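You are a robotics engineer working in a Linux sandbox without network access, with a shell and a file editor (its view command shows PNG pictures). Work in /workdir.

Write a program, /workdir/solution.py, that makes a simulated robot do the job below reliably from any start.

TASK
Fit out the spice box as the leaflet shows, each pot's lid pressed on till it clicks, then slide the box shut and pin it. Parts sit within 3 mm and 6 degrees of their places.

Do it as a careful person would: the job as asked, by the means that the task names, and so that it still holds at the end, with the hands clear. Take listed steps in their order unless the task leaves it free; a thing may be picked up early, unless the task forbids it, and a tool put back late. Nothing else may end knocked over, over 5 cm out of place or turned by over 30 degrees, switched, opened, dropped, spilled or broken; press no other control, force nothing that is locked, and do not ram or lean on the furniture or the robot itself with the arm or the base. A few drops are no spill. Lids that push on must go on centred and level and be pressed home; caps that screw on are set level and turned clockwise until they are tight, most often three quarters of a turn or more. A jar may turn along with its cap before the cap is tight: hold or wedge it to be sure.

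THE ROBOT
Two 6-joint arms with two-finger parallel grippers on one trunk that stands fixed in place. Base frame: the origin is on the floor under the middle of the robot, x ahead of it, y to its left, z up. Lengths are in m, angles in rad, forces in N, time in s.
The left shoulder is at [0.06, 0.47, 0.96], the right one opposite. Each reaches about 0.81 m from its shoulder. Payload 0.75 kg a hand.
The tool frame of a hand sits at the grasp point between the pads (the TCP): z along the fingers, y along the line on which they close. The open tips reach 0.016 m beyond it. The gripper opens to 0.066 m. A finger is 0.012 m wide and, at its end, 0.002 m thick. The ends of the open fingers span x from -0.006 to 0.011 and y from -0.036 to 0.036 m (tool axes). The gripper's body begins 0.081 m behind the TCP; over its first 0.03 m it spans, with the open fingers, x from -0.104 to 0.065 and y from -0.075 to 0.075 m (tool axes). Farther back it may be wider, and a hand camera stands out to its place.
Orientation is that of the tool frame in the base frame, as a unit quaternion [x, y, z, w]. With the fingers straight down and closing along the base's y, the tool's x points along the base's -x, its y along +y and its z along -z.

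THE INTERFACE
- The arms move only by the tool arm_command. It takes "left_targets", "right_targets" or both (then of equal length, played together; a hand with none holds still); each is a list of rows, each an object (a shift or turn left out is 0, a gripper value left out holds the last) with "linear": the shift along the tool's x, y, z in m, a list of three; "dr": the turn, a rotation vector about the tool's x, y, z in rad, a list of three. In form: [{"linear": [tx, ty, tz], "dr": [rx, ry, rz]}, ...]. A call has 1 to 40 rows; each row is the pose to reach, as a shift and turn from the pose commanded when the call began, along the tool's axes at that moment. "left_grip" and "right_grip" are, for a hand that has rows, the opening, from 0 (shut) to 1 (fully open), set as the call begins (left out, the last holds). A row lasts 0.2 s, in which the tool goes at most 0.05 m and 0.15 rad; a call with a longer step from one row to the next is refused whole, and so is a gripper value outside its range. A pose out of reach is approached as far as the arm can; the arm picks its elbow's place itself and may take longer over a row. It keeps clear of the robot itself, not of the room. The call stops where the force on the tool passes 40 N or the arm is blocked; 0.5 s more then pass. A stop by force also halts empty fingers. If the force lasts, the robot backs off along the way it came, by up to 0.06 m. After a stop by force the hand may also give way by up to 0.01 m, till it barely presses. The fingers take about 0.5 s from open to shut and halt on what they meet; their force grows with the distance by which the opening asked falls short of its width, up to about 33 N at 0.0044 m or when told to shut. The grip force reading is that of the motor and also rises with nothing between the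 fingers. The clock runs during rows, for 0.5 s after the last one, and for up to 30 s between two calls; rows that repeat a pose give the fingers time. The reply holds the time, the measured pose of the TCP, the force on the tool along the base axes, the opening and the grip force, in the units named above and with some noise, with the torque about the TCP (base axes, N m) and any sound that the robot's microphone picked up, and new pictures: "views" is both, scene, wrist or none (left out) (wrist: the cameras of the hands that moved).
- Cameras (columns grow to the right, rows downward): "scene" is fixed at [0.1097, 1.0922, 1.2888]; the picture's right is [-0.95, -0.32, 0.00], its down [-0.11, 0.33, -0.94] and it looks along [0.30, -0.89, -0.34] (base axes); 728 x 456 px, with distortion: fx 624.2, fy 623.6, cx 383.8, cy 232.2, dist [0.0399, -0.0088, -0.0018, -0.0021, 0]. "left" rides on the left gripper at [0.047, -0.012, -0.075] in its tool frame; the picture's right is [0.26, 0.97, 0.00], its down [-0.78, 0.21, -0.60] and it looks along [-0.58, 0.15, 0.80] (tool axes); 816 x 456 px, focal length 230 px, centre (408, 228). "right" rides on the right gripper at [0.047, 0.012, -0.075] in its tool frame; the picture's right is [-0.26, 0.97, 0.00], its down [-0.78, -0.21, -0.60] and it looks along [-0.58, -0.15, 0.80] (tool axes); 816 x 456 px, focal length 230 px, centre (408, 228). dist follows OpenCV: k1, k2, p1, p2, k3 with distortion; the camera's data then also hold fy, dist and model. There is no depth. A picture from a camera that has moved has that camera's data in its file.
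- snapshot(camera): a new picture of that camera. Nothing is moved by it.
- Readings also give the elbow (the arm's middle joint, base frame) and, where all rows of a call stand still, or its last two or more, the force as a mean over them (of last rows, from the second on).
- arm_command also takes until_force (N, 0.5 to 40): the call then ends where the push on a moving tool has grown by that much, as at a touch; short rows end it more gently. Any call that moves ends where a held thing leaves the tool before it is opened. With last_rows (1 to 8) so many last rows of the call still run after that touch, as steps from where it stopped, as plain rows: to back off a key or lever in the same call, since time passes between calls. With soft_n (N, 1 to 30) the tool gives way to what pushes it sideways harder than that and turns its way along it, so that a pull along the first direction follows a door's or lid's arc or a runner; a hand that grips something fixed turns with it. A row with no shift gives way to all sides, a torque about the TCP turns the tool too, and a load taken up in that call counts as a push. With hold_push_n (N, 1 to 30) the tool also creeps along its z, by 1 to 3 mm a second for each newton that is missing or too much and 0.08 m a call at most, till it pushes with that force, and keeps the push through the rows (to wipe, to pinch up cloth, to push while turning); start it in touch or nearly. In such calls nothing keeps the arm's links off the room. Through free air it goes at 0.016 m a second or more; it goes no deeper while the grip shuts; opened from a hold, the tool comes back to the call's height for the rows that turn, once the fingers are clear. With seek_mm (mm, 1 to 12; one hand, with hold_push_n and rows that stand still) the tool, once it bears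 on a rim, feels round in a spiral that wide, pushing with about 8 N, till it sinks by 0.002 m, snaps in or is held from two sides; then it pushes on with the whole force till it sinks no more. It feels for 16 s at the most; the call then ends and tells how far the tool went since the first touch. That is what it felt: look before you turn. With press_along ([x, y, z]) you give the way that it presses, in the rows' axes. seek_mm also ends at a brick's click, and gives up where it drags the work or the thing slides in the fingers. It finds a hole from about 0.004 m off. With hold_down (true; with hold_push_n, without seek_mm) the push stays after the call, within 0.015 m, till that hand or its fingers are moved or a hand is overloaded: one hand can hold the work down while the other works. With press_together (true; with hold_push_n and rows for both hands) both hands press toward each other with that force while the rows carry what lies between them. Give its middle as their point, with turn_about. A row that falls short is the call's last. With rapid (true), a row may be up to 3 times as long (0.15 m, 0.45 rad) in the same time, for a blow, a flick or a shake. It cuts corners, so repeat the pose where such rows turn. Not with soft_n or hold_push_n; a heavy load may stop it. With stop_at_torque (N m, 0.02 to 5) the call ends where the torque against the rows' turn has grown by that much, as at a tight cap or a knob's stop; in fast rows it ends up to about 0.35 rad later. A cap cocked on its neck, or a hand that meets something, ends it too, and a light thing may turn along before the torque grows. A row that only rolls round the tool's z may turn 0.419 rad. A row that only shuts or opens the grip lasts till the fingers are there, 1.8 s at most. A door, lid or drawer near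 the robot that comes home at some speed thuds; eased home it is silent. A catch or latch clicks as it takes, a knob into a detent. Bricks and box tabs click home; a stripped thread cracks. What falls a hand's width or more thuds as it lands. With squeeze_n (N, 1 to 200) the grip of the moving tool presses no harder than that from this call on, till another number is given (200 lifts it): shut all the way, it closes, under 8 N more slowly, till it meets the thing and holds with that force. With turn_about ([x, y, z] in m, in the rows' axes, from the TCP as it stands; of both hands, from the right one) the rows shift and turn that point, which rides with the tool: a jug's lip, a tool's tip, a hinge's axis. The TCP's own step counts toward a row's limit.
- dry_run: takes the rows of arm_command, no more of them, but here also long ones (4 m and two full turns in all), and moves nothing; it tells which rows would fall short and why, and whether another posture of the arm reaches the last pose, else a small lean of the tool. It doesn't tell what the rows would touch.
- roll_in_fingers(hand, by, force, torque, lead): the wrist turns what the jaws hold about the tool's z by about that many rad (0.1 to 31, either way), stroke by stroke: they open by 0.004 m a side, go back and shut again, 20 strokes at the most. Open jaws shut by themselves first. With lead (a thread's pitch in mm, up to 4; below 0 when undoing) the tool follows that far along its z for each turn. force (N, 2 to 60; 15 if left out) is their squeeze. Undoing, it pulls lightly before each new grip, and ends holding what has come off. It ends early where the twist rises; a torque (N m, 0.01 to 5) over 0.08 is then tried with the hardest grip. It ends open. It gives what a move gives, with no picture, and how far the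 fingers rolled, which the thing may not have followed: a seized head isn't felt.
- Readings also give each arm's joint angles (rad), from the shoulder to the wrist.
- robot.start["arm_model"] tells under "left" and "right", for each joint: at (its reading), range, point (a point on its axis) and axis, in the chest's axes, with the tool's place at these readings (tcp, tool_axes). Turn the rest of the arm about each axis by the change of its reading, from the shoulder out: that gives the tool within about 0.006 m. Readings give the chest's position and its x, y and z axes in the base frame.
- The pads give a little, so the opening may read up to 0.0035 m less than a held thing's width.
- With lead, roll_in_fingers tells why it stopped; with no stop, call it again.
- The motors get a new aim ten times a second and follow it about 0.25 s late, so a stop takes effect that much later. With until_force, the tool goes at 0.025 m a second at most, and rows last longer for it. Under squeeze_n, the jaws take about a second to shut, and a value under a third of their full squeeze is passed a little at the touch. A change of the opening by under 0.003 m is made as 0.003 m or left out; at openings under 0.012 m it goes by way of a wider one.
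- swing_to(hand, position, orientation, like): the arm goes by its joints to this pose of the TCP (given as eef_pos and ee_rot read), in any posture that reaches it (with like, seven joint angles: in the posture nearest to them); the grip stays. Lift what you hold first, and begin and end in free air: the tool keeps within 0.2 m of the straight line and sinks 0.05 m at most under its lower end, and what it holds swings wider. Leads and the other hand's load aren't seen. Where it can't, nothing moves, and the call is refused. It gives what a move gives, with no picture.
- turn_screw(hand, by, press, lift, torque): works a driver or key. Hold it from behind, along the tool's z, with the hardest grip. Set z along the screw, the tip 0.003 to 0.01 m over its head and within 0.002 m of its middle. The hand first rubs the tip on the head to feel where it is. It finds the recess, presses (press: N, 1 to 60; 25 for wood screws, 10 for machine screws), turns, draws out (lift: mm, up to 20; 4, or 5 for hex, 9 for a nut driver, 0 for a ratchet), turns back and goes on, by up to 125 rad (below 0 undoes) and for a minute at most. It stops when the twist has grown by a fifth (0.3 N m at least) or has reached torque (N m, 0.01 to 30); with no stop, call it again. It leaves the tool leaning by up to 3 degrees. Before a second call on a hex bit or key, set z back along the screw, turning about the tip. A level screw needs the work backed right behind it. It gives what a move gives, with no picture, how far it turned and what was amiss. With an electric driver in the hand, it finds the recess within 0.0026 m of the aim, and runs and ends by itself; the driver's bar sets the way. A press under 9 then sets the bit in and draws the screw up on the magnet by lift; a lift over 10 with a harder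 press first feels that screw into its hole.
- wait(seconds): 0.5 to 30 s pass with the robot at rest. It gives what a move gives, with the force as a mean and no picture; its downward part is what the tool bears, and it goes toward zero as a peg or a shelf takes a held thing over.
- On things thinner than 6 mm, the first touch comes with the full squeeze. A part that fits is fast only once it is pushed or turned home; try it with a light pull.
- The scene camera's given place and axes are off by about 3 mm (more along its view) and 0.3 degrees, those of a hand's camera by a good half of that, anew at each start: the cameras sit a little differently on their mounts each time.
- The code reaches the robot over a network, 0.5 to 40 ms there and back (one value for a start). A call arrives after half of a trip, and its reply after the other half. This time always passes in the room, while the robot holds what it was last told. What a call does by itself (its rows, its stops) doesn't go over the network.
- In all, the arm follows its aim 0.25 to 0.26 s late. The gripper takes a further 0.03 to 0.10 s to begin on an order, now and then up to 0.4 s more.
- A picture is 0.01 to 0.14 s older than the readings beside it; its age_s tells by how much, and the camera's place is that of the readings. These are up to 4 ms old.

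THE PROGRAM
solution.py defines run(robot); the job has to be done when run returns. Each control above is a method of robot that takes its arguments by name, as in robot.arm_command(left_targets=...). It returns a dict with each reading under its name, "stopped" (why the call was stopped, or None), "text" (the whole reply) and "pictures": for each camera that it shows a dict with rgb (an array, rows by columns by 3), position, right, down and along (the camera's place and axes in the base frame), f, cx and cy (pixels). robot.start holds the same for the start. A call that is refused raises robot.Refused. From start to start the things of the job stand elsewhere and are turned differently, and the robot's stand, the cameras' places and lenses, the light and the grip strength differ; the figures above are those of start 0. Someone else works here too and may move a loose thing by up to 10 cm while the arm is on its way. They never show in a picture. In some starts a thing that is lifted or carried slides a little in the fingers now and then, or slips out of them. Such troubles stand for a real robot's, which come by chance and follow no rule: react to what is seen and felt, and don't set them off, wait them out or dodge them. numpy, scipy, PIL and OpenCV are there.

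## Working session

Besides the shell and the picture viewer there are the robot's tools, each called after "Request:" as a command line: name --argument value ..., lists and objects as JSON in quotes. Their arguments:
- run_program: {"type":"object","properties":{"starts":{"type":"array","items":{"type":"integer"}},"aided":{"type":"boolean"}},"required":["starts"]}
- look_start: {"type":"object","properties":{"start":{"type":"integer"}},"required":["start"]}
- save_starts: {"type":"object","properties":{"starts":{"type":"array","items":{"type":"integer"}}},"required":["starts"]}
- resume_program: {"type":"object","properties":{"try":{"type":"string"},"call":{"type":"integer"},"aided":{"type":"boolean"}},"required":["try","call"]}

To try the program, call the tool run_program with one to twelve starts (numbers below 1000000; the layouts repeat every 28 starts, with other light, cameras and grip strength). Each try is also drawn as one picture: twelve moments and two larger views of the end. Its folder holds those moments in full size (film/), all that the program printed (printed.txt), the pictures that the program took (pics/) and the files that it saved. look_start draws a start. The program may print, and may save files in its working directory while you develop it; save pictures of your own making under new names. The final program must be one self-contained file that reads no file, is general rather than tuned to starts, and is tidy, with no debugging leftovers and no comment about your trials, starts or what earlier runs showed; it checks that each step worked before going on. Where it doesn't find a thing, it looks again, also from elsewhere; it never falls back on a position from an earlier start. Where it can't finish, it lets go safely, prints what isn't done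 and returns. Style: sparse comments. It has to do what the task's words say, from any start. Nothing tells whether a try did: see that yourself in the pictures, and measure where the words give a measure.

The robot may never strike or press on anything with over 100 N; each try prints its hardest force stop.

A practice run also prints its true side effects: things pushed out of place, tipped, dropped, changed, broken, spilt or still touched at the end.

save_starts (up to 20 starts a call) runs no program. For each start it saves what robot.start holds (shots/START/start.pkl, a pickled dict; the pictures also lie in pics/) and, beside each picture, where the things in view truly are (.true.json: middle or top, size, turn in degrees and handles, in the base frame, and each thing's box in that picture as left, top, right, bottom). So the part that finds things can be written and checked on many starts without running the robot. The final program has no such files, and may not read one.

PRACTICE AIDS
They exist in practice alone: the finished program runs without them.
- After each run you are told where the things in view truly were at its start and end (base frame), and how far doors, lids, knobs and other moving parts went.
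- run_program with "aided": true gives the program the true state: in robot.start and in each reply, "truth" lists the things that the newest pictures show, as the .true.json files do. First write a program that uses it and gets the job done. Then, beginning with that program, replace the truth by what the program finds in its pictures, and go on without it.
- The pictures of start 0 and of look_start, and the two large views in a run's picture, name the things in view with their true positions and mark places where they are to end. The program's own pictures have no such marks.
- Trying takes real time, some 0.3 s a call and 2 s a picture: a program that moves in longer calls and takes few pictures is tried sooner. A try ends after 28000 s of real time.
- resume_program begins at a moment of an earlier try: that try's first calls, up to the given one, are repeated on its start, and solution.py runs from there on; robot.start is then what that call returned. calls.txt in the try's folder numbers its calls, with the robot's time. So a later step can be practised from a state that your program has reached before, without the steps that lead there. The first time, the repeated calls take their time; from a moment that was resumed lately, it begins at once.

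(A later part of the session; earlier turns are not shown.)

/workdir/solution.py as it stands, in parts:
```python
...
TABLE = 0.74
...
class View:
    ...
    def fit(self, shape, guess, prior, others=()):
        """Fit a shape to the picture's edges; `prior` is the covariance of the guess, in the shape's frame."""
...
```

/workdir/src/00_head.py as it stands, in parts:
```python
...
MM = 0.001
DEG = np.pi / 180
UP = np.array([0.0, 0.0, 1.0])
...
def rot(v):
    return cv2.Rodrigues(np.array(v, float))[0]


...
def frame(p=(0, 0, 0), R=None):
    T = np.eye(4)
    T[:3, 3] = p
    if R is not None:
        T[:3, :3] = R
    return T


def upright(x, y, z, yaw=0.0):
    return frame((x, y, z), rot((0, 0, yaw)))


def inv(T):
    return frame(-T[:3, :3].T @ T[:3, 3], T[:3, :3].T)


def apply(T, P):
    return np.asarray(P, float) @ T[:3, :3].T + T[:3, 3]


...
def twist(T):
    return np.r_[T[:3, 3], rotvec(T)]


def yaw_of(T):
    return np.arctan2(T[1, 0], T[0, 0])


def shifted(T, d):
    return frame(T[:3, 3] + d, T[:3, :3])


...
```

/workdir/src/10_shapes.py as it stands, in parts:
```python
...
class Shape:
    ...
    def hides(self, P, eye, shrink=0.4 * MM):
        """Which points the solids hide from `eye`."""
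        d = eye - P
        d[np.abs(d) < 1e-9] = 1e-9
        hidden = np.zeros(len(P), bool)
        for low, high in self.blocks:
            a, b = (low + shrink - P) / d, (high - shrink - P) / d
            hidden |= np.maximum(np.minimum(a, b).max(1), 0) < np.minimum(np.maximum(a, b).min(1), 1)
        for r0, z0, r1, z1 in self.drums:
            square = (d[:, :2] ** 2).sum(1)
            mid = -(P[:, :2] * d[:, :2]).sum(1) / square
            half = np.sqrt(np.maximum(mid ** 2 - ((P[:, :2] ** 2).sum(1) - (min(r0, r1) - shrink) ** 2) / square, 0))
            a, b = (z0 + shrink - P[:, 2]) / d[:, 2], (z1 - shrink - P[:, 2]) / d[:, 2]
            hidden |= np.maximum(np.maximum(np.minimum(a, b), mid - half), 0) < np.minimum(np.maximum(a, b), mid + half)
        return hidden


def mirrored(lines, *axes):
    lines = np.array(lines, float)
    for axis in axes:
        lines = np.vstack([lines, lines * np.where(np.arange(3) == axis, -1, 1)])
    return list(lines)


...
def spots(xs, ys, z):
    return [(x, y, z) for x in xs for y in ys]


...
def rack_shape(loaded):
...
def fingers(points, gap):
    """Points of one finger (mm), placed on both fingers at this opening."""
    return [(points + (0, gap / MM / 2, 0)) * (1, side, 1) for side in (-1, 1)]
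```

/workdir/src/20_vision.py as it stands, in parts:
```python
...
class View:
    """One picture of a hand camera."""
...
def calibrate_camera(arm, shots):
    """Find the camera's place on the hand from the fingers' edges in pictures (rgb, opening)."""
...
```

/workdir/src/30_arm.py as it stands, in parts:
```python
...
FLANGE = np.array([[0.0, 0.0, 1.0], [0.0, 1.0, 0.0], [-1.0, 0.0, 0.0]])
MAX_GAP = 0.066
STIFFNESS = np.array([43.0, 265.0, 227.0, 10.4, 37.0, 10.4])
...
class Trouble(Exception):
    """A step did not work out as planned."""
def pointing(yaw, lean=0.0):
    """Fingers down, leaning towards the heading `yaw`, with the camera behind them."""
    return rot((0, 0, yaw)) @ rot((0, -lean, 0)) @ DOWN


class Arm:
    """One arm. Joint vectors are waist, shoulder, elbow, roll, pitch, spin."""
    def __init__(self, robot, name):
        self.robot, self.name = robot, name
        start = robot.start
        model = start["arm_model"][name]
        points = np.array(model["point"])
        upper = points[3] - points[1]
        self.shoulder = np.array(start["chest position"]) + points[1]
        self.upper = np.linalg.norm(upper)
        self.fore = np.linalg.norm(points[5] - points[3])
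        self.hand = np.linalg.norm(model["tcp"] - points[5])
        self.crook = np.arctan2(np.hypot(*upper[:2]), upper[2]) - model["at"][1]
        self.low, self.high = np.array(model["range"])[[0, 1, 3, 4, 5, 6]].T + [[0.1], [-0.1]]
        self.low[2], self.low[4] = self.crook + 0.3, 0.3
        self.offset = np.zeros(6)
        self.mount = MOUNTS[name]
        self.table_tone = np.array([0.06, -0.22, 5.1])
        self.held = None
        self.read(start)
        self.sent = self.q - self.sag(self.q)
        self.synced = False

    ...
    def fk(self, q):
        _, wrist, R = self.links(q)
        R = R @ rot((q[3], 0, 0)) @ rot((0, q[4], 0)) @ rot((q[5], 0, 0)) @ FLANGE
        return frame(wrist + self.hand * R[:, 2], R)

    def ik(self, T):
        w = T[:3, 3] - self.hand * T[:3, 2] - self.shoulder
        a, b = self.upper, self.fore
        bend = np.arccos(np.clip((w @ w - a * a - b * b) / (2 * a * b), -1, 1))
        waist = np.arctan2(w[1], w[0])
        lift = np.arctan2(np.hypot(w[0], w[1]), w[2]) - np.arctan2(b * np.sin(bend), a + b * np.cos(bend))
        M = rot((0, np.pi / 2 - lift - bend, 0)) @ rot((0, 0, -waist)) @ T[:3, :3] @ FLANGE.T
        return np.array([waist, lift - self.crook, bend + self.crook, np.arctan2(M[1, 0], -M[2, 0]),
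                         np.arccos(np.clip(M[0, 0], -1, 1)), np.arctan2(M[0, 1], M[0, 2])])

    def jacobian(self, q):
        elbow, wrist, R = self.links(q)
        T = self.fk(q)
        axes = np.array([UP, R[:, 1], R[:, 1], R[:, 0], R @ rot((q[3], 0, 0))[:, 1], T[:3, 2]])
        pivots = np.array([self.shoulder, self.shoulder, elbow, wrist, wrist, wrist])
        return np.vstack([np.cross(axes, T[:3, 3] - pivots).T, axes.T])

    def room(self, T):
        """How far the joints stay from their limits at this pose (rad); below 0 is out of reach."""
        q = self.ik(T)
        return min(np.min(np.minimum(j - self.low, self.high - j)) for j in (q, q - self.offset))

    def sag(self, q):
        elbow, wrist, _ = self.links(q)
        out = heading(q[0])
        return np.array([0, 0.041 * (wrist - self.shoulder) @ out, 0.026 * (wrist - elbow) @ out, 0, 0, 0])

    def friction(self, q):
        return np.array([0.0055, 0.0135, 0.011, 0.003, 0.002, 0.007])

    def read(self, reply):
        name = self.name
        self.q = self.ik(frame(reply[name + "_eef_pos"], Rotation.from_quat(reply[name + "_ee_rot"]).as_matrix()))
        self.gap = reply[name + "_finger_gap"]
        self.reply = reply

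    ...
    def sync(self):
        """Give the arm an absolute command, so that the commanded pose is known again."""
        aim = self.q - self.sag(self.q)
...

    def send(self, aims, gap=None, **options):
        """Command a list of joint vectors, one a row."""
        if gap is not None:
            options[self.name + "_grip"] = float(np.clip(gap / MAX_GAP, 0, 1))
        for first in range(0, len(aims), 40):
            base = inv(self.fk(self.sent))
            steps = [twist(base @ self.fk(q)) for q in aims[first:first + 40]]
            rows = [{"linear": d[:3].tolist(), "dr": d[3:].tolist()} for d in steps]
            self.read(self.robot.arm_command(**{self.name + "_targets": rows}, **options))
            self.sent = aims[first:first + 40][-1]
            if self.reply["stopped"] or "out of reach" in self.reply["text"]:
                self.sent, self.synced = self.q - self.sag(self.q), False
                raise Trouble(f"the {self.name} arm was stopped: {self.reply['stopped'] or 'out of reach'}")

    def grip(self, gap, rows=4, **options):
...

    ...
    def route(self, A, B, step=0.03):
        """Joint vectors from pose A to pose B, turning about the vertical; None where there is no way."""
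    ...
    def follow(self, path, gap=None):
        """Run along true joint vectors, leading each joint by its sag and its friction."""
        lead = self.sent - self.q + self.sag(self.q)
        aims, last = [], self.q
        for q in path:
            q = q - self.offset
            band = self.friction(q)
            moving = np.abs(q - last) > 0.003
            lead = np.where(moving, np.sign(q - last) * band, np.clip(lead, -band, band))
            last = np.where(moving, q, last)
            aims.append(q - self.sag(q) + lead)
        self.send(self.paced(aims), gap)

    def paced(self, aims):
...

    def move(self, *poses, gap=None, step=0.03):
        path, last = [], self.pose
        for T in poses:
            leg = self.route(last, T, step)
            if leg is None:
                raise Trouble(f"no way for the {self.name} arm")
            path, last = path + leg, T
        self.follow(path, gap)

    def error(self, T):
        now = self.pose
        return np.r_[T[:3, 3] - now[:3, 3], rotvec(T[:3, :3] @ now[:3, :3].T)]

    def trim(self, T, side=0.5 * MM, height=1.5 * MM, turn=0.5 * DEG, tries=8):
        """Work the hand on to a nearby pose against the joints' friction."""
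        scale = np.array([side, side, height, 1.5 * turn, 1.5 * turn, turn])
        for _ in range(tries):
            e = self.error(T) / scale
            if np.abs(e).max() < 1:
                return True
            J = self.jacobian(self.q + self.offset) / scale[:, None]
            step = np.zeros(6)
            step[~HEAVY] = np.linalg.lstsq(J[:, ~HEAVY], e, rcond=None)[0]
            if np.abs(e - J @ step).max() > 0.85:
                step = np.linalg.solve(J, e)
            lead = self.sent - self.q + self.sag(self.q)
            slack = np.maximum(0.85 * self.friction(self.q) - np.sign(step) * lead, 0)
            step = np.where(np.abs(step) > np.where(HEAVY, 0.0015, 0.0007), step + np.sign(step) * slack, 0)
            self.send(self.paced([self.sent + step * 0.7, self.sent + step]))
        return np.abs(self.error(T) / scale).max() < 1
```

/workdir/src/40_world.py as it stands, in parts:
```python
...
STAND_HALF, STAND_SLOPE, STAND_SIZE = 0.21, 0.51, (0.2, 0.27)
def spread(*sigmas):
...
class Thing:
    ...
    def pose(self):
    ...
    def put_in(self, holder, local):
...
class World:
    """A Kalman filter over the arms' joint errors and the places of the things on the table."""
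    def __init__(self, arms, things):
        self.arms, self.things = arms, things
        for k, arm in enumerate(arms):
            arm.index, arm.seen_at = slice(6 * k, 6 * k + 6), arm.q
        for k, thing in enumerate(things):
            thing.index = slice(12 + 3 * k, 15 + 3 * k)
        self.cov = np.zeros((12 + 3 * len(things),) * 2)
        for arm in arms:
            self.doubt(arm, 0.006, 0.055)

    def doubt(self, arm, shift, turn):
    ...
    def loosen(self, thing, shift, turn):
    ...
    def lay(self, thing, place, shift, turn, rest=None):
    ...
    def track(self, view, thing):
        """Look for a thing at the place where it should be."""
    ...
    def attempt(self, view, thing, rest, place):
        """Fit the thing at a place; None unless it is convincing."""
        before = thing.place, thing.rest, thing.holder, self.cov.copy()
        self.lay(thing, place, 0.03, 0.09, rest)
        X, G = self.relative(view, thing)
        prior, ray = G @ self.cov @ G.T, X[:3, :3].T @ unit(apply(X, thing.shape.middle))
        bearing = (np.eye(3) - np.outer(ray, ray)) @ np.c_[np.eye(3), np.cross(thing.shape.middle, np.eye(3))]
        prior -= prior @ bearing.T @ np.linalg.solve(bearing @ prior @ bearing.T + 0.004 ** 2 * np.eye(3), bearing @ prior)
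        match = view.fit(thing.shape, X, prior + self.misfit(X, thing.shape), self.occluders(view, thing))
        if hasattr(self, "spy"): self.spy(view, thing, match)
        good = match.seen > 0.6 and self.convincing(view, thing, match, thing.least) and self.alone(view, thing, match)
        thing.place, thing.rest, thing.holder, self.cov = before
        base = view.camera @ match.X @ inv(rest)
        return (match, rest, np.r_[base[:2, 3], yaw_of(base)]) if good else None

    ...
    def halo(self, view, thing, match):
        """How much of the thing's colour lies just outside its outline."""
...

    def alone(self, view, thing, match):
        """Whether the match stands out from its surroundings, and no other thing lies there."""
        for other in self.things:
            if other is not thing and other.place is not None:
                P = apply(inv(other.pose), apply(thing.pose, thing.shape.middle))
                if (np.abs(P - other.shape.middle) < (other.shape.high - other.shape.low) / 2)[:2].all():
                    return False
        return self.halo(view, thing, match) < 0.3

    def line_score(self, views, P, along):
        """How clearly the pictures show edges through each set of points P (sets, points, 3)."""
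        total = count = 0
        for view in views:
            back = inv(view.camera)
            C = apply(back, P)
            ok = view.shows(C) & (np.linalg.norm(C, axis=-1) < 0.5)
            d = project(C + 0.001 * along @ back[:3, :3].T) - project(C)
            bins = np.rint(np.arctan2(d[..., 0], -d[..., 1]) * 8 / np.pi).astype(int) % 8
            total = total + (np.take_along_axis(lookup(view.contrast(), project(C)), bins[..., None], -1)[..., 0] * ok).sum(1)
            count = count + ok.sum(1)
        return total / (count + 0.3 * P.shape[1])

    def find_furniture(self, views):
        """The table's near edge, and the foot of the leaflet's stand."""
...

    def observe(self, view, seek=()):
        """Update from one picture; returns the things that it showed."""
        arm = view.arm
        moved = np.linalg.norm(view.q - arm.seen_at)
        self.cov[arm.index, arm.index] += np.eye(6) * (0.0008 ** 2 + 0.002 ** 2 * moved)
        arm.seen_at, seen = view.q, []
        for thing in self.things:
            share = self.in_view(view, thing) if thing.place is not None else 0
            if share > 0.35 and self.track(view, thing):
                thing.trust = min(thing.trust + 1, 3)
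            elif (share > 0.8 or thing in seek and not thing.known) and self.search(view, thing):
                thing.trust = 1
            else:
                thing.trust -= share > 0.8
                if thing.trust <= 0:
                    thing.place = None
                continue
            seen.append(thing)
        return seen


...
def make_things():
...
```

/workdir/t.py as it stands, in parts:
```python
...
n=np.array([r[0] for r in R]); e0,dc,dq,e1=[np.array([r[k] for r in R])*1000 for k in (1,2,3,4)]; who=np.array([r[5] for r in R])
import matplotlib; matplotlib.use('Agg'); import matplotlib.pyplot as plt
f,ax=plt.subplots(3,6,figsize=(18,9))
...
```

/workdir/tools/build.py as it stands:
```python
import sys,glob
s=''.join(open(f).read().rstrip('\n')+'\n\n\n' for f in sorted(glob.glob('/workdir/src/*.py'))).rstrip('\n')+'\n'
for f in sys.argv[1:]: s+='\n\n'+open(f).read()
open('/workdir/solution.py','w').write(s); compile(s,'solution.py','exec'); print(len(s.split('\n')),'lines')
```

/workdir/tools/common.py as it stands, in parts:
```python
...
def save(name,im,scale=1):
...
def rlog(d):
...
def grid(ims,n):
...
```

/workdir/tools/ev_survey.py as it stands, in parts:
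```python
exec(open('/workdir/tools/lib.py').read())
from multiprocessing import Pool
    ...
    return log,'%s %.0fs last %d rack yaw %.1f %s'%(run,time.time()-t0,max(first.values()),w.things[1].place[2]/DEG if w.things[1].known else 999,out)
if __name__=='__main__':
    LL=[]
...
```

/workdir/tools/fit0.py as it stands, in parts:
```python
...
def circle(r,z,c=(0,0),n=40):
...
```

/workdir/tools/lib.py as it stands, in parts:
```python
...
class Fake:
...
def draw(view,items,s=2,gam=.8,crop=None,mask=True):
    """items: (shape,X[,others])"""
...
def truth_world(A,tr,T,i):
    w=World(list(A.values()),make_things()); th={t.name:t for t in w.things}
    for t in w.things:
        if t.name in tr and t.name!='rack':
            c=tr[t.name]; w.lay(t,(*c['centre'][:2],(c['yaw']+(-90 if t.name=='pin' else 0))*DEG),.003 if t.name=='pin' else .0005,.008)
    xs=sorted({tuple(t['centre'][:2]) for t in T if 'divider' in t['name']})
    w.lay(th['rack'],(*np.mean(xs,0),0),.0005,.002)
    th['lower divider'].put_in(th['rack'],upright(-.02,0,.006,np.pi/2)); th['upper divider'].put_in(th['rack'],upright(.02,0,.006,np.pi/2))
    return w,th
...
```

View /workdir/v/a.png

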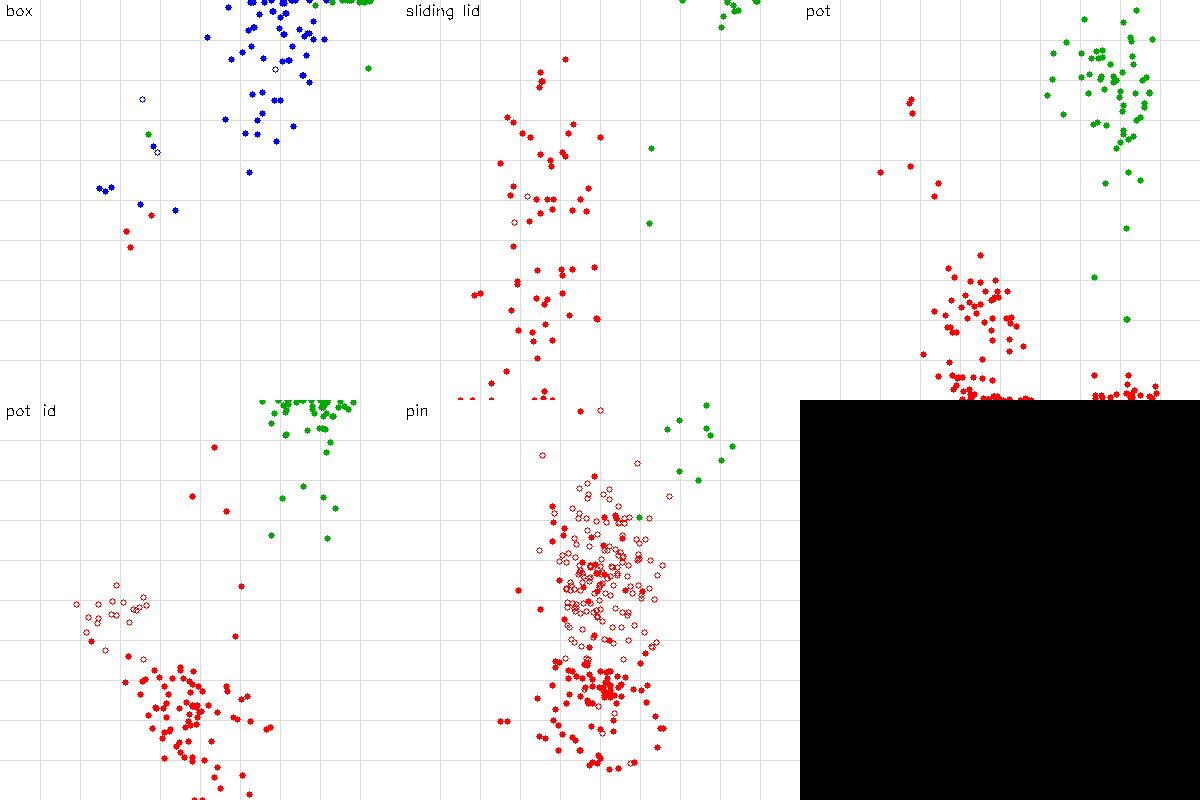

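```bash
cd /workdir && cat >> tools/common.py <<'E'
def scat(x,y,title='',c=None,xl=None,yl=None,W=280,H=240,line=False):
    x=np.array(x,float); y=np.array(y,float); I=np.full((H,W,3),255,'u1')
    xl=xl or (x.min()-1e-6,x.max()+1e-6); yl=yl or (y.min()-1e-6,y.max()+1e-6)
    X=lambda v:int(25+(v-xl[0])/(xl[1]-xl[0])*(W-35)); Y=lambda v:int(H-18-(v-yl[0])/(yl[1]-yl[0])*(H-35))
    for lim,hor in((xl,0),(yl,1)):
        s=10**np.floor(np.log10((lim[1]-lim[0])/3)); s*=5 if (lim[1]-lim[0])/s>15 else 2 if (lim[1]-lim[0])/s>7 else 1
        for v in np.arange(np.ceil(lim[0]/s),lim[1]/s+1e-9)*s:
            g=(120,)*3 if abs(v)<1e-12 else (220,)*3
            if hor: cv2.line(I,(25,Y(v)),(W,Y(v)),g); cv2.putText(I,'%g'%v,(0,Y(v)+3),0,.33,(0,0,0))
            else: cv2.line(I,(X(v),12),(X(v),H-15),g); cv2.putText(I,'%g'%v,(X(v)-8,H-4),0,.33,(0,0,0))
    pal=[(200,0,0),(0,0,220),(0,150,0),(230,140,0),(150,0,180),(0,170,170),(90,90,90),(255,80,160)]
    for k,(a,b) in enumerate(zip(x,y)):
        cv2.circle(I,(X(a),Y(b)),2,pal[0 if c is None else int(c[k])%8],-1)
        if line and k and (c is None or c[k]==c[k-1]): cv2.line(I,(X(x[k-1]),Y(y[k-1])),(X(a),Y(b)),pal[0 if c is None else int(c[k])%8])
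    cv2.putText(I,title,(30,10),0,.4,(0,0,0)); return I
E
python3 - <<'E'
s=open('/workdir/t.py').read(); s=s[:s.index('import matplotlib')]+'''
ims=[]; wc=np.unique(who,return_inverse=True)[1]
for j in range(6): m=n==2; ims.append(scat((dc-e0)[m,j],dq[m,j],'trim lead vs dq',wc[m]))
for j in range(6): m=(n>2)&(n<8); ims.append(scat(dq[m,j],e1[m,j],'short: dq vs lag',wc[m],xl=(-80,80)))
for j in range(6): m=n>=8; ims.append(scat(dq[m,j],e1[m,j],'long',wc[m]))
save('a',grid(ims,6))
'''
open('/workdir/t.py','w').write(s)
E
python3 t.py
```

```text
(no output)
```

View /workdir/v/a.png

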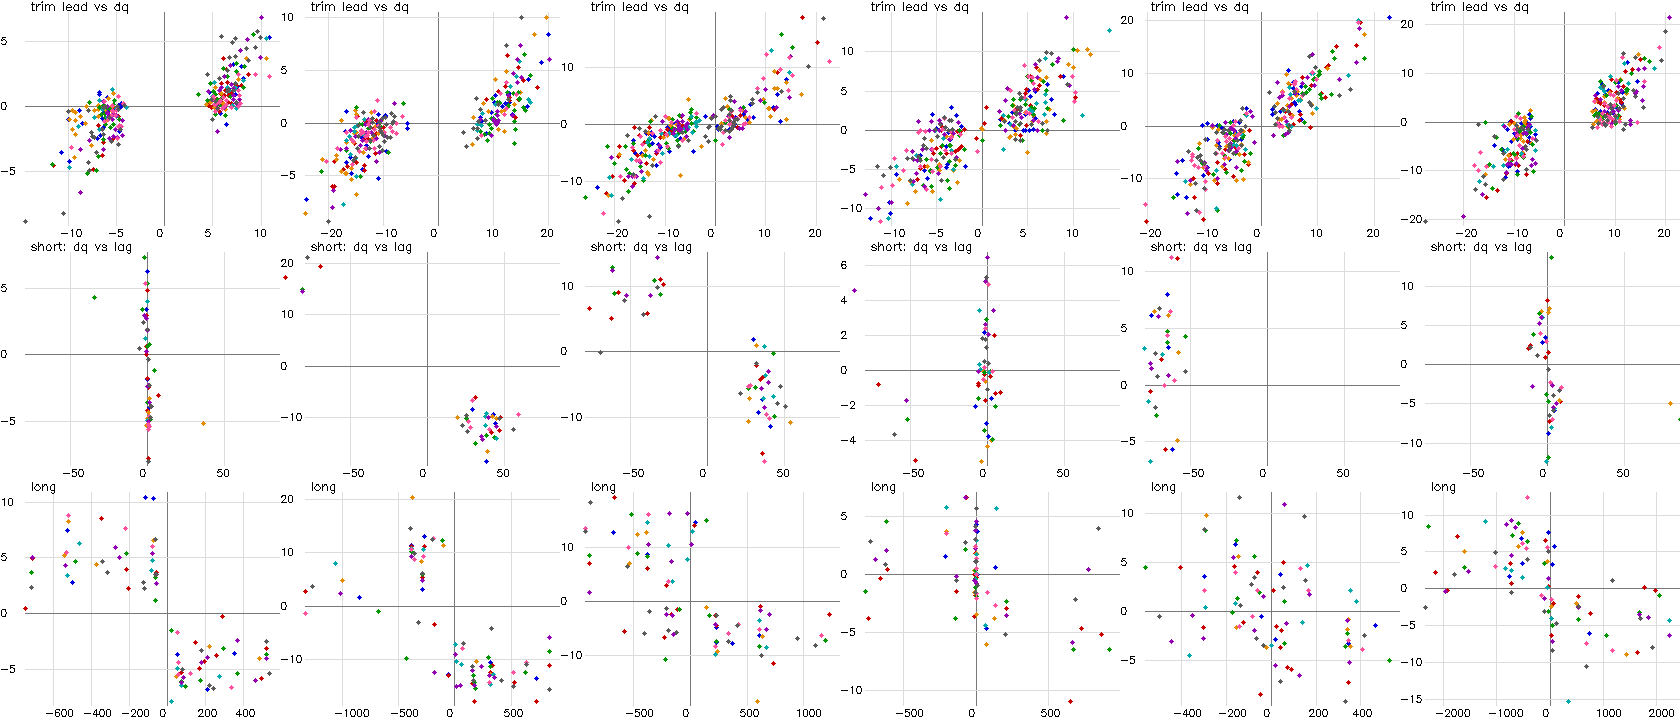

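```bash
cd /workdir && cat > t.py <<'E'
exec(open('tools/lib.py').read())
st,L=rlog('008_start29'); A={h:Arm(Fake(st),h) for h in('left','right')}; a=A['right']; prev=None
for tag,r,c in L[3:16]:
    a.read(r); j=np.array(r['right_joint angles'])[[0,1,3,4,5,6]]
    if prev is not None: print(tag or 'move',np.round((a.q-prev[0])*1000,1) if tag else '',np.round((j-prev[1])*1000) if tag else '', np.round((a.q-j)*1000,1), r['right_eef_pos'],r['right_ee_rot'])
    prev=a.q,j
print(L[5][1]['text'])
E
python3 t.py
```

```text
survey [-0.5  0.3  0.2  1.2 -2.1 -0.6] [ 0.  0.  0.  0. -2.  0.] [ 0.3  0.  -0.1 -0.5 -0.2  1.7] [0.3514, -0.1003, 0.9704] [-0.001, 1.0, -0.002, 0.0]
survey [ 0.9  0.1 -0.8  2.2 -5.2 -1.4] [ 2.  0. -2.  2. -5.  1.] [-0.8  0.1  1.1 -0.3 -0.5 -0.7] [0.3515, -0.0988, 0.9706] [-0.002, 1.0, 0.001, 0.001]
move   [-0.5 -0.2  0.2 -0.1 -1.7  1.4] [0.422, -0.1008, 0.9699] [0.001, 0.992, 0.0, 0.125]
survey [ 0.2  0.5 -0.9 -2.2 -3.4  2.9] [ 0.  0.  0. -2. -5.  2.] [-0.3  0.4 -0.7 -0.3 -0.1  2.3] [0.4228, -0.1003, 0.9701] [0.002, 0.992, 0.001, 0.127]
survey [-0.1 -0.   0.7  1.1 -2.1  2. ] [-2.  0.  0.  2. -2.  3.] [ 1.6  0.3  0.1 -1.2 -0.2  1.3] [0.4228, -0.1, 0.9699] [0.003, 0.992, 0.002, 0.127]
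move   [-0.1 -0.7  2.4 -2.2 -2.3  2.8] [0.5402, -0.1506, 0.9698] [0.001, 0.98, -0.002, 0.198]
survey [-0.2  1.4 -2.   0.4  0.3 -2.4] [0. 0. 0. 0. 0. 0.] [-0.3  0.7  0.4 -1.7 -2.   0.3] [0.5405, -0.1504, 0.9697] [0.0, 0.98, -0.002, 0.198]
survey [-0.2  0.5 -0.1 -0.2 -3.   2.4] [ 0.  4. -5.  0.  0.  0.] [-0.4 -2.8  5.3 -1.9 -5.   2.7] [0.541, -0.1501, 0.9696] [0.001, 0.98, -0.001, 0.199]
move   [ 0.2  0.2  0.5  0.8 -1.5 -1.6] [0.5583, -0.4201, 0.969] [-0.003, 0.981, 0.0, 0.195]
survey [ 0.2 -0.1 -0.3 -0.6  0.4  2.5] [0. 0. 2. 0. 0. 0.] [ 0.4  0.1 -1.8  0.2 -1.1  0.8] [0.5583, -0.4201, 0.9691] [-0.002, 0.981, 0.0, 0.195]
survey [-0.1 -0.9  2.5 -0.4 -3.6  0.2] [ 0.  0.  1.  0. -3.  0.] [ 0.2 -0.8 -0.3 -0.1 -1.6  1. ] [0.5583, -0.4202, 0.9689] [-0.002, 0.981, 0.0, 0.196]
move   [-1.6 -1.3  1.2  0.9 -2.9  1.3] [0.4263, -0.4193, 0.9697] [0.002, 0.992, 0.001, 0.123]
clock: 10.5
left_eef_pos: [0.2182, 0.4988, 1.0004]
left_ee_rot: [0.001, 1.0, -0.002, 0.003]
left_force: [3.7, -1.3, 1.8]
left_mean force: [3.8, -1.04, 2.45]
left_ft_torque: [-0.06, 0.05, 0.12]
left_finger_gap: 0.0659
left_grip_force: 0.0
left_joint angles: [-0.185, -0.667, 0.0, 2.346, 0.005, 1.457, -0.19]
left_elbow: [-0.0759, 0.4441, 1.2329]
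right_eef_pos: [0.3515, -0.0988, 0.9706]
right_ee_rot: [-0.002, 1.0, 0.001, 0.001]
right_force: [-6.2, -6.6, -2.3]
right_mean force: [-4.94, -7.08, -1.56]
right_ft_torque: [0.04, -0.11, 0.02]
right_finger_gap: 0.0
right_grip_force: 18.3
right_joint angles: [0.906, 0.41, 0.0, 1.297, 0.0, 1.431, 0.902]
right_elbow: [0.1679, -0.333, 1.211]
right joints allow a turn about the tool's z of: [2.094, -3.84]
chest position: [0.0, 0.0, 0.9601]
chest axes: [[1.0, 0.0, 0.0], [0.0, 1.0, 0.0], [0.0, 0.0, 1.0]]
```

```bash
cd /workdir && python3 - <<'E'
s=open('src/30_arm.py').read()
a=s.index('    def ik(self'); b=s.index('    def jacobian')
s=s[:a]+'''    def ik(self, T):
        """Joint vectors for one pose or an array of poses."""
        w = T[..., :3, 3] - self.hand * T[..., :3, 2] - self.shoulder
        a, b = self.upper, self.fore
        bend = np.arccos(np.clip(((w * w).sum(-1) - a * a - b * b) / (2 * a * b), -1, 1))
        waist = np.arctan2(w[..., 1], w[..., 0])
        lift = np.arctan2(np.hypot(w[..., 0], w[..., 1]), w[..., 2]) - np.arctan2(b * np.sin(bend), a + b * np.cos(bend))
        x, y, z = np.moveaxis(T[..., :3, :3] @ FLANGE.T, (-2, -1), (0, 1))
        x, y = np.cos(waist) * x + np.sin(waist) * y, np.cos(waist) * y - np.sin(waist) * x
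        x, z = np.sin(lift + bend) * x + np.cos(lift + bend) * z, np.sin(lift + bend) * z - np.cos(lift + bend) * x
        return np.stack([waist, lift - self.crook, bend + self.crook, np.arctan2(y[0], -z[0]),
                         np.arccos(np.clip(x[0], -1, 1)), np.arctan2(x[1], x[2])], -1)

'''+s[b:]
s=s.replace("return min(np.min(np.minimum(j - self.low, self.high - j)) for j in (q, q - self.offset))","return np.minimum(np.minimum(q, q - self.offset) - self.low, self.high - np.maximum(q, q - self.offset)).min(-1)")
s=s.replace("0.026 * (wrist - elbow) @ out","0.033 * (wrist - elbow) @ out")
s=s.replace('''    def friction(self, q):
        return np.array([0.0055, 0.0135, 0.011, 0.003, 0.002, 0.007])

''','').replace("self.friction(self.q)","FRICTION").replace("            band = self.friction(q)\n","").replace("* band, np.clip(lead, -band, band))","* FRICTION, np.clip(lead, -FRICTION, FRICTION))")
s=s.replace("HEAVY = ","FRICTION = np.array([0.005, 0.0115, 0.008, 0.002, 0.0015, 0.005])\nHEAVY = ",1)
a=s.index('    def move(self'); b=s.index('    def error')
s=s[:a]+'''    def move(self, T, gap=None, step=0.01):
        path = self.route(self.pose, T, step)
        if path is None:
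            raise Trouble(f"no way for the {self.name} arm")
        self.follow(path, gap)

'''+s[b:]
s=s.replace("side=0.5 * MM, height=1.5 * MM, turn=0.5 * DEG, tries=8","side=0.7 * MM, height=1.5 * MM, turn=0.8 * DEG, tries=4")
s=s.replace("            if self.reply[\"stopped\"] or","            self.heard += self.reply[\"text\"].count(\"click\")\n            if self.reply[\"stopped\"] or")
s=s.replace("        self.held = None\n","        self.held, self.heard = None, 0\n")
s=s.replace('''        if gap is not None:
            options''','''        if not self.synced:
            self.sync()
        if gap is not None:
            options''')
s+='''
    def push(self, T, force, rows=4):
        """Lean on something with a force (base axes), as if the hand stood at the pose T."""
        q = self.ik(T)
        give = self.jacobian(q)[:3].T @ force / STIFFNESS
        aim = q - self.offset - self.sag(q) + give + np.clip(3 * give, -FRICTION, FRICTION)
        self.send(self.paced([self.sent + (aim - self.sent) * k / rows for k in range(1, rows + 1)]))
'''
open('src/30_arm.py','w').write(s)

s=open('src/10_shapes.py').read()
s=s.replace('''        return hidden
''','''        return hidden

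    def distance(self, P, sideways=1.0):
        """How near the points come to the solids; distance sideways is scaled by `sideways`."""
        gaps = [(np.abs(P - (low + high) / 2) - (high - low) / 2) * (sideways, sideways, 1) for low, high in self.blocks]
        gaps += [np.c_[(np.hypot(P[:, 0], P[:, 1]) - max(r0, r1)) * sideways, np.abs(P[:, 2] - (z0 + z1) / 2) - (z1 - z0) / 2]
                 for r0, z0, r1, z1 in self.drums]
        return min((np.linalg.norm(np.maximum(g, 0), axis=1) + np.minimum(g.max(1), 0)).min() for g in gaps)
''')
s+='''

def hand_points(gap):
    """Points on the fingers and on the hand's body, in the tool frame."""
    finger = np.array([(x, y, 16 - up) for up in np.arange(0, 85, 4.0) ** 1.5 / 9.2
                       for x in np.linspace(max(-2 - 0.36 * up, -27), min(8 + 0.21 * up + 0.4 * max(up - 53, 0), 29), 4)
                       for y in (0.097 * up, min(2.3 + 0.425 * up, 30))])
    body = spots(np.linspace(-104, 65, 12), np.linspace(-75, 75, 11), -77)
    body += [p for z in (-110, -150) for p in spots((-112, 70), np.linspace(-80, 80, 6), z) + spots((-60, -20, 20), (-80, 80), z)]
    return np.vstack([*fingers(finger, gap), body]) * MM
'''
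open('src/10_shapes.py','w').write(s)

s=open('src/40_world.py').read()
s=s.replace('''    def observe(self''','''    def clearance(self, P, ignore=(), sideways=1.0):
        """How near the points come to the stand or to any thing."""
        x, y, z = apply(inv(self.stand), P).T
        gap = np.max([0.89 * (STAND_SLOPE * z - x), np.abs(y) - STAND_HALF, x - STAND_SIZE[0], z - STAND_SIZE[1]], 0).min() - 0.008
        low, high = P.min(0), P.max(0)
        for thing in self.things:
            if thing.known and thing not in ignore:
                T = thing.pose
                if np.linalg.norm(T[:3, 3] - np.clip(T[:3, 3], low, high)) < thing.shape.radius + 0.08:
                    gap = min(gap, thing.shape.distance(apply(inv(T), P), sideways))
        return gap

    def observe(self''')
s=s.replace("        self.arms, self.things = arms, things\n","        self.arms, self.things = arms, things\n        self.stand, self.near_edge = upright(0.6, -0.1, TABLE), 0.4\n")
s=s.replace('''            if share > 0.35 and self.track(view, thing):''','''            if share > 0.35 and not self.crowded(thing) and self.track(view, thing):''')
a=s.index('    def alone'); b=s.index('    def line_score')
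s=s[:a]+'''    def crowded(self, thing):
        """Whether a larger thing lies at this thing's place."""
        for other in self.things:
            if other.place is not None and other is not thing and other.shape.radius >= thing.shape.radius:
                P = apply(inv(other.pose), apply(thing.pose, thing.shape.middle))
                if (np.abs(P - other.shape.middle) < (other.shape.high - other.shape.low) / 2)[:2].all():
                    return True
        return False

'''+s[b:]
s=s.replace("and self.alone(view, thing, match)","and not self.crowded(thing)\n        good = good and self.halo(view, thing, match) < 0.3")
s=s.replace("            elif (share > 0.8 or","            elif thing.holder is not None:\n                continue\n            elif (share > 0.8 or")
s=s.replace("thing.trust -= share > 0.8","thing.trust -= int(share > 0.8 or thing.place is not None and self.crowded(thing))")
open('src/40_world.py','w').write(s)
E
cat > src/50_hands.py <<'E'
# ---------------------------------------------------------------- looking, taking and putting

PAD = np.array([3, 0, 13]) * MM
HOVER = 0.04
LOOKOUTS = [(0.35, 0.1, 0), (0.42, 0.1, 0.25), (0.52, 0.15, 0.4), (0.55, 0.42, 0.4), (0.43, 0.42, 0.25), (0.33, 0.33, 0)]


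def above(T, height):
    return shifted(T, height * UP)


class Grip:
    """A hand pose in a thing's frame, with the opening to come in with and the width that is held."""

    def __init__(self, point, yaw, lean, opening, width, cost=0.0, rest=np.eye(4)):
        R = pointing(yaw, lean)
        self.tool = inv(rest) @ frame(np.array(point) * MM - R @ PAD, R)
        self.opening, self.width, self.cost = opening * MM, width * MM, cost + abs(lean)


class Hands:
    def __init__(self, robot):
        self.robot = robot
        self.left, self.right = self.arms = [Arm(robot, "left"), Arm(robot, "right")]
        self.world = World(self.arms, make_things())
        self.things = {thing.name: thing for thing in self.world.things}

    def side(self, arm):
        return 1 if arm is self.left else -1

    def load(self, arm):
        return [thing for thing in self.world.things if thing is arm.held or arm.held and thing.holder is arm.held]

    def clearance(self, arm, T, gap, ignore=(), sideways=1.0):
        return self.world.clearance(apply(T, hand_points(gap)), ignore, sideways)

    def travel(self, arm, goal, gap=None):
        """Take the hand to a pose, only as high over the things as it must go."""
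        start, load = arm.pose, self.load(arm)
        P = hand_points(max(arm.gap, gap or 0))
        if arm.held:
            P = np.vstack([P, apply(arm.held.local, arm.held.shape.points)])
        middle = (start[:3, 3] + goal[:3, 3]) / 2
        back = 0.3 * (arm.shoulder - middle) * (1, 1, 0) + middle
        lowest = max(start[2, 3], goal[2, 3])
        for z in np.arange(lowest, max(lowest, 1.0) + 0.01, 0.015):
            ends = [above(T, z - T[2, 3]) for T in (start, goal)]
            for via in ([], [frame((*back[:2], z), start[:3, :3])], [frame((*back[:2], z), goal[:3, :3])]):
                poses = [start, ends[0], *via, ends[1], goal]
                legs = [arm.route(A, B) if np.abs(A - B).max() > 1e-6 else [] for A, B in zip(poses, poses[1:])]
                if all(leg is not None for leg in legs):
                    sweep = (apply(arm.fk(q), P) for leg in legs[1:-1] for q in leg)
                    if all(min(Q[:, 2].min() - TABLE, self.world.clearance(Q, load, 0.5)) > 0.011 for Q in sweep):
                        return arm.follow([q for leg in legs for q in leg], gap)
        raise Trouble(f"no free way for the {arm.name} arm")

    def use(self, arm):
        """Get the other arm out of the way."""
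        other = self.right if arm is self.left else self.left
        rest = frame((0.24, 0.52 * self.side(other), 0.98), pointing(0))
        if np.linalg.norm(other.error(rest)[:3]) > 0.05:
            self.travel(other, rest)
        return arm

    def look(self, arm, seek=(), gap=None):
        view = arm.look(gap)
        if arm.held:
            self.feel(view)
        view.seen = self.world.observe(view, seek)
        return view

    def feel(self, view):
        """Measure how the held thing sits in the fingers."""
        arm, thing = view.arm, view.arm.held
        for shift, turn in ((1.2 * MM, 0.04), (4 * MM, 0.15)):
            lever = np.eye(6)
            lever[:3, 3:] = np.cross(apply(inv(thing.local), PAD), np.eye(3)).T
            axes = np.kron(np.eye(2), thing.local[:3, :3].T)
            prior = lever @ axes @ spread(shift, 0.5 * MM, shift, turn, turn, turn / 2) @ axes.T @ lever.T
            match = view.fit(thing.shape, inv(arm.mount) @ thing.local, prior)
            self.note(f"feel {thing.name} q {match.quality:.2f} seen {match.seen:.2f}", twist(arm.mount @ match.X @ inv(thing.local)) * 1000)
            if match.quality > 0.55:
                thing.local = arm.mount @ match.X
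                return True
        return False

    def survey(self):
        """Calibrate the cameras and find the things."""
        world, views = self.world, []
        wanted = [thing for thing in world.things if "divider" not in thing.name]
        for arm in (self.right, self.left):
            self.use(arm)
            for k, (x, y, lean) in enumerate(LOOKOUTS):
                self.travel(arm, frame((x, y * self.side(arm), 0.97), pointing(0, lean)))
                shots = [(arm.look(gap).rgb, arm.gap) for gap in (MAX_GAP, 0.045, 0.03)] if k == 0 else []
                if shots:
                    calibrate_camera(arm, shots)
                for gap in sorted((0.005, MAX_GAP), key=lambda gap: abs(gap - arm.gap)):
                    views.append(self.look(arm, wanted, gap))
                    views[-1].cache.clear()
        for arm in self.arms:
            world.doubt(arm, 0.002, 0.012)
        for thing in wanted:
            world.loosen(thing, 0.003, 0.02)
        for view in views:
            world.observe(view, wanted)
            view.cache.clear()
        world.find_furniture(views[::2])

    def plan(self, arm, thing, grips, goals, picking=True):
        """The cheapest grip and goal for which the hand can reach both poses and has room there."""
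        tools = np.array([grip.tool for grip in grips])
        poses = np.array([thing.pose] + [T for T, _ in goals])[:, None] @ tools
        raised = poses + np.outer(np.r_[UP, 0], (0, 0, 0, 0.07))
        room = np.minimum(arm.room(poses), arm.room(raised))
        q = arm.ik(poses)
        strain = np.where(room > 0, 3 * np.maximum(0.4 - room, 0) + 0.05 * np.abs(q[..., 5]) + 0.1 * np.abs(q[..., 3]), np.inf)
        costs = strain[1:] + (strain[0] if picking else 0) + [[cost] for _, cost in goals] + [grip.cost for grip in grips]
        ignore, crowding, best = [t for t in self.world.things if thing in (t, t.holder)], {}, (np.inf, None, None)

        def crowd(i, j):
            if (i, j) not in crowding:
                gap = grips[j].opening if i == 0 else grips[j].release
                gap = min(self.clearance(arm, above(poses[i, j], h), gap, ignore) for h in (0, 0.015, 0.035, 0.06))
                low = apply(poses[i, j], hand_points(0))[:, 2].min() - TABLE
                crowding[i, j] = 100 * max(0.01 - gap, 0) if gap > grips[j].tight and low > 0.001 else np.inf
            return crowding[i, j]

        for k in np.argsort(costs, None):
            i, j = divmod(k, len(grips))
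            if costs[i, j] >= best[0] or len(crowding) > 600:
                break
            cost = costs[i, j] + (crowd(0, j) if picking else 0)
            if cost < best[0] and cost + crowd(i + 1, j) < best[0]:
                best = (cost + crowd(i + 1, j), grips[j], goals[i][0])
        return best

    def lower(self, arm, T, gap=None, stops=(0.012,)):
        """Go straight down to a pose, setting the hand right on the way."""
        for height in stops:
            arm.move(above(T, height), gap)
            arm.trim(above(T, height), height=3 * MM)
        arm.move(T, gap, step=0.005)

    def take(self, arm, thing, grip):
        """Pick a thing up; False if it was not where it was thought to be."""
        self.use(arm)
        planned = thing.pose
        self.travel(arm, above(planned @ grip.tool, HOVER), grip.opening)
        for height in (0.018, 0.0):
            view = self.look(arm, [thing])
            self.note("take", thing.name, [t.name for t in view.seen], twist(inv(planned) @ thing.pose) * 1000 if thing.known else None)
            if (thing.holder or thing) not in view.seen or np.abs(twist(inv(planned) @ thing.pose) / ([0.006] * 3 + [0.12] * 3)).max() > 1:
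                return False
            T = above(thing.pose @ grip.tool, height)
            arm.move(T, step=0.007)
            arm.trim(T, height=(1 if height == 0 else 3) * MM)
        self.note("err", arm.error(T) * 1000)
        local = inv(arm.pose) @ thing.pose
        arm.grip(0, 5)
        self.note("gap", arm.gap, arm.error(T) * 1000)
        local[1, 3] -= apply(local @ grip.tool, PAD)[1]
        thing.put_in(arm, local)
        arm.held, arm.hold = thing, grip
        return True

    def let_go(self, arm, holder=None):
        thing, T = arm.held, arm.held.pose
        arm.grip(arm.hold.release, 5)
        arm.held, thing.trust = None, 2
        if holder:
            thing.put_in(holder, inv(holder.pose) @ T)
        else:
            base = T @ inv(thing.rest)
            self.world.lay(thing, (*base[:2, 3], yaw_of(base)), 0.002, 0.04)
        arm.move(above(arm.pose, HOVER), step=0.015)

    def note(self, *words):
        pass
E
sed -i 's/    def __init__(self, point, yaw, lean, opening, width, cost=0.0, rest=np.eye(4)):/    def __init__(self, point, yaw, lean, opening, width, cost=0.0, rest=np.eye(4), release=None, tight=2.5):/; s/        self.opening, self.width, self.cost = opening \* MM, width \* MM, cost + abs(lean)/&\n        self.release, self.tight = (release or opening) * MM, tight * MM/' src/50_hands.py
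cat > tools/dev.py <<'E'
import pickle, traceback, time
np.set_printoptions(suppress=True,linewidth=170,precision=1)
class Tap:
    def __init__(s,robot): s.r=robot; s.start=robot.start; s.Refused=robot.Refused; s.log=[]; s.tag=''; s.n=0
    def __getattr__(s,k):
        def f(**kw):
            rep=getattr(s.r,k)(**kw); s.n+=1; s.log.append((s.tag,{a:b for a,b in rep.items() if a!='pictures'},{'call':k}))
            odd=[l for l in rep['text'].split('\n') if not l.startswith(('clock','left','right','chest')) and l.strip()]
            if odd or rep['stopped']: NOTE('   >>',rep['stopped'],odd)
            return rep
        return f
    def dump(s): pickle.dump((s.start,s.log,VIEWS),open('log.pkl','wb'))
VIEWS=[]; TAP=[]
def NOTE(*w):
    with open('notes.txt','a') as f: print('[%d v%d]'%(TAP[0].n,len(VIEWS)-1),*w,file=f)
Hands.note=lambda s,*w:NOTE(*w)
_look=Hands.look
def look(s,arm,*a,**k):
    VIEWS.append(None); v=_look(s,arm,*a,**k); b=inv(v.camera)
    VIEWS[-1]=dict(png=cv2.imencode('.png',v.rgb)[1],hand=arm.name,q=v.q,offset=arm.offset,mount=arm.mount,gap=arm.gap,tone=arm.table_tone,X={t.name:b@t.pose for t in s.world.things if t.known},held=arm.held and arm.held.name,seen=[t.name for t in v.seen],n=TAP[0].n,truth=arm.reply.get('truth'))
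    return v
Hands.look=look
def tapped(fn):
    def run(robot):
        r=Tap(robot); TAP[:]=[r]; t0=time.time()
        try: fn(r)
        except Exception: NOTE(traceback.format_exc()); print(traceback.format_exc()[-400:])
        finally: NOTE('real %.0f s'%(time.time()-t0)); r.dump()
    return run
E
cat > tools/show.py <<'E'
exec(open('/workdir/tools/lib.py').read())
def devviews(run):
    st,L,VS=rlog(run); th={t.name:t for t in make_things()}; out=[]
    for d in VS:
        if d is None: out.append(None); continue
        a=Arm(Fake(st),d['hand']); a.q,a.offset,a.mount,a.gap,a.table_tone=d['q'],d['offset'],d['mount'],d['gap'],d['tone']
        v=View(a,cv2.imdecode(d['png'],1)); v.d=d; out.append(v)
    return st,L,out,th
if __name__=='__main__':
    st,L,V,th=devviews(sys.argv[1]); ims=[]; plain='-p' in sys.argv; full='-f' in sys.argv
    for k in [int(a) for a in sys.argv[2:] if a[0]!='-' or a[1].isdigit()]:
        v=V[k]; it=[] if plain else [(th[n].shape,X) for n,X in v.d['X'].items()]
        im=draw(v,it,1,.7,mask=False) if full else draw(v,it,2,.7,crop=((408,150),820,600),mask=False)
        cv2.putText(im,'v%d'%k,(5,20),0,.7,(255,255,255),2); ims.append(im)
    save('a',grid(ims,2))
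E
cat > exp.py <<'E'
def box_grips():
    return [Grip(rot((0,0,k*np.pi/2))@(along,66.5,0)+(-2.5*(k%2)*0,0,50) if k!=1 else (-69,along,50),k*np.pi/2+flip,lean,30,9,abs(along)*.01) for k in (0,1,2) for along in (-18,18) for flip in (0,np.pi) for lean in (0,.2,.4)]
def divider_grips():
    return [Grip((x,0,29),flip,lean,20,4,abs(x)*.01,release=12) for x in (-32,-20,20,32) for flip in (0,np.pi) for lean in (0,.15,.3,.45)]
@tapped
def run(robot):
    H=Hands(robot); T=H.things; w=H.world; R=H.right
    H.survey(); NOTE([(t.name,t.place*1000) for t in w.things if t.known],w.near_edge)
    rack=T['rack']; box=T['box']; rack.shape=rack_shape(False)
    T['lower divider'].put_in(rack,upright(-.02,0,.006,np.pi/2)); T['upper divider'].put_in(rack,upright(.02,0,.006,np.pi/2))
    goal=upright(.46,-.22,TABLE,-np.pi/2)
    for _ in range(3):
        c,g,goal=H.plan(R,box,box_grips(),[(goal,0)]); NOTE('plan',c,twist(g.tool)*1000)
        if H.take(R,box,g): break
    R.move(above(R.pose,.02)); H.look(R); R.move(above(R.pose,.03)); H.look(R); NOTE(twist(box.pose)*1000, R.reply['right_force'])
    H.travel(R,above(goal,.05)@inv(box.local)); H.look(R); NOTE(twist(box.pose)*1000)
    H.lower(R,goal@inv(box.local)); H.look(R); H.let_go(R); H.look(R); NOTE(box.place*1000)
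    for nm,yaw in (('lower divider',0),('upper divider',np.pi/2)):
        d=T[nm]; seats=[upright(-.0025,0,.0063,yaw+f) for f in (0,np.pi)]
        for _ in range(3):
            c,g,goal=H.plan(R,d,divider_grips(),[(box.pose@s,0) for s in seats]); NOTE('plan',c,twist(g.tool)*1000)
            if H.take(R,d,g): break
        seat=inv(box.pose)@goal
        R.move(above(R.pose,.03)); H.look(R)
        H.travel(R,above(box.pose@seat,.085)@inv(d.local))
        for h in (.07,.045,.03,.015,0,-.003):
            H.look(R); NOTE('rel',twist(inv(box.pose@seat)@d.pose)*1000)
            G=above(box.pose@seat,h)@inv(d.local); R.move(G,step=.007)
            if h>.04: R.trim(G,height=3*MM)
        H.look(R); NOTE('rel',twist(inv(box.pose@seat)@d.pose)*1000)
        H.let_go(R,box); H.look(R)
    H.travel(R,frame((.44,-.22,.9),pointing(0))); H.look(R,gap=MAX_GAP)
E
python3 tools/build.py tools/dev.py exp.py
```

```text
1189 lines
```

Request:
run_program --starts '[30]' --aided true

```text
start 30: the program ran to its end; ended at 175 s after 88 calls; force stops 0; side effects: none; picture: runs/009_start30/film.png
truly, at the start (base frame, m): spice box middle [0.458, -0.243, 0.774], turned -88.0 degrees; slotted divider middle [0.585, -0.3, 0.765], turned -90.0 degrees; slotted divider middle [0.625, -0.3, 0.765], turned -90.0 degrees; red spice pot middle [0.447, -0.059, 0.756], turned 107.0 degrees; yellow spice pot middle [0.481, 0.109, 0.756], turned -74.0 degrees; green spice pot middle [0.537, 0.002, 0.756], turned 176.0 degrees; blue spice pot middle [0.4, 0.053, 0.756], turned 136.0 degrees; sliding lid middle [0.481, -0.443, 0.749], turned 84.0 degrees; locking pin middle [0.619, -0.178, 0.747], turned 140.0 degrees; red pot lid middle [0.57, 0.222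, 0.751], turned 155.0 degrees; yellow pot lid middle [0.429, 0.264, 0.751], turned -41.0 degrees; green pot lid middle [0.699, 0.26, 0.751], turned -56.0 degrees; blue pot lid middle [0.553, 0.309, 0.751], turned 88.0 degrees
truly, at the end (base frame, m): spice box middle [0.46, -0.22, 0.774], turned -90.0 degrees; slotted divider middle [0.585, -0.3, 0.765], turned -90.0 degrees; slotted divider middle [0.625, -0.3, 0.765], turned -90.0 degrees; red spice pot middle [0.447, -0.059, 0.756], turned 107.0 degrees; yellow spice pot middle [0.481, 0.109, 0.756], turned -74.0 degrees; green spice pot middle [0.537, 0.002, 0.756], turned 176.0 degrees; blue spice pot middle [0.4, 0.053, 0.756], turned 136.0 degrees; sliding lid middle [0.481, -0.443, 0.749], turned 84.0 degrees; locking pin middle [0.619, -0.178, 0.747], turned 140.0 degrees; red pot lid middle [0.57, 0.222, 0.751], turned 155.0 degrees; yellow pot lid middle [0.429, 0.264, 0.751], turned -41.0 degrees; green pot lid middle [0.699, 0.26, 0.751], turned -56.0 degrees; blue pot lid middle [0.553, 0.309, 0.751], turned 88.0 degrees; leaflet middle [0.778, -0.13, 0.873], turned -96.0 degrees
eback (most recent call last):
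  File "solution.py", line 1151, in run
    try: fn(r)
         ~~^^^
  File "solution.py", line 1181, in run
    H.travel(R,above(box.pose@seat,.085)@inv(d.local))
    ~~~~~~~~^^^^^^^^^^^^^^^^^^^^^^^^^^^^^^^^^^^^^^^^^^
  File "solution.py", line 999, in travel
    raise Trouble(f"no free way for the {arm.name} arm")
<run_path>.Trouble: no free way for the right arm
```

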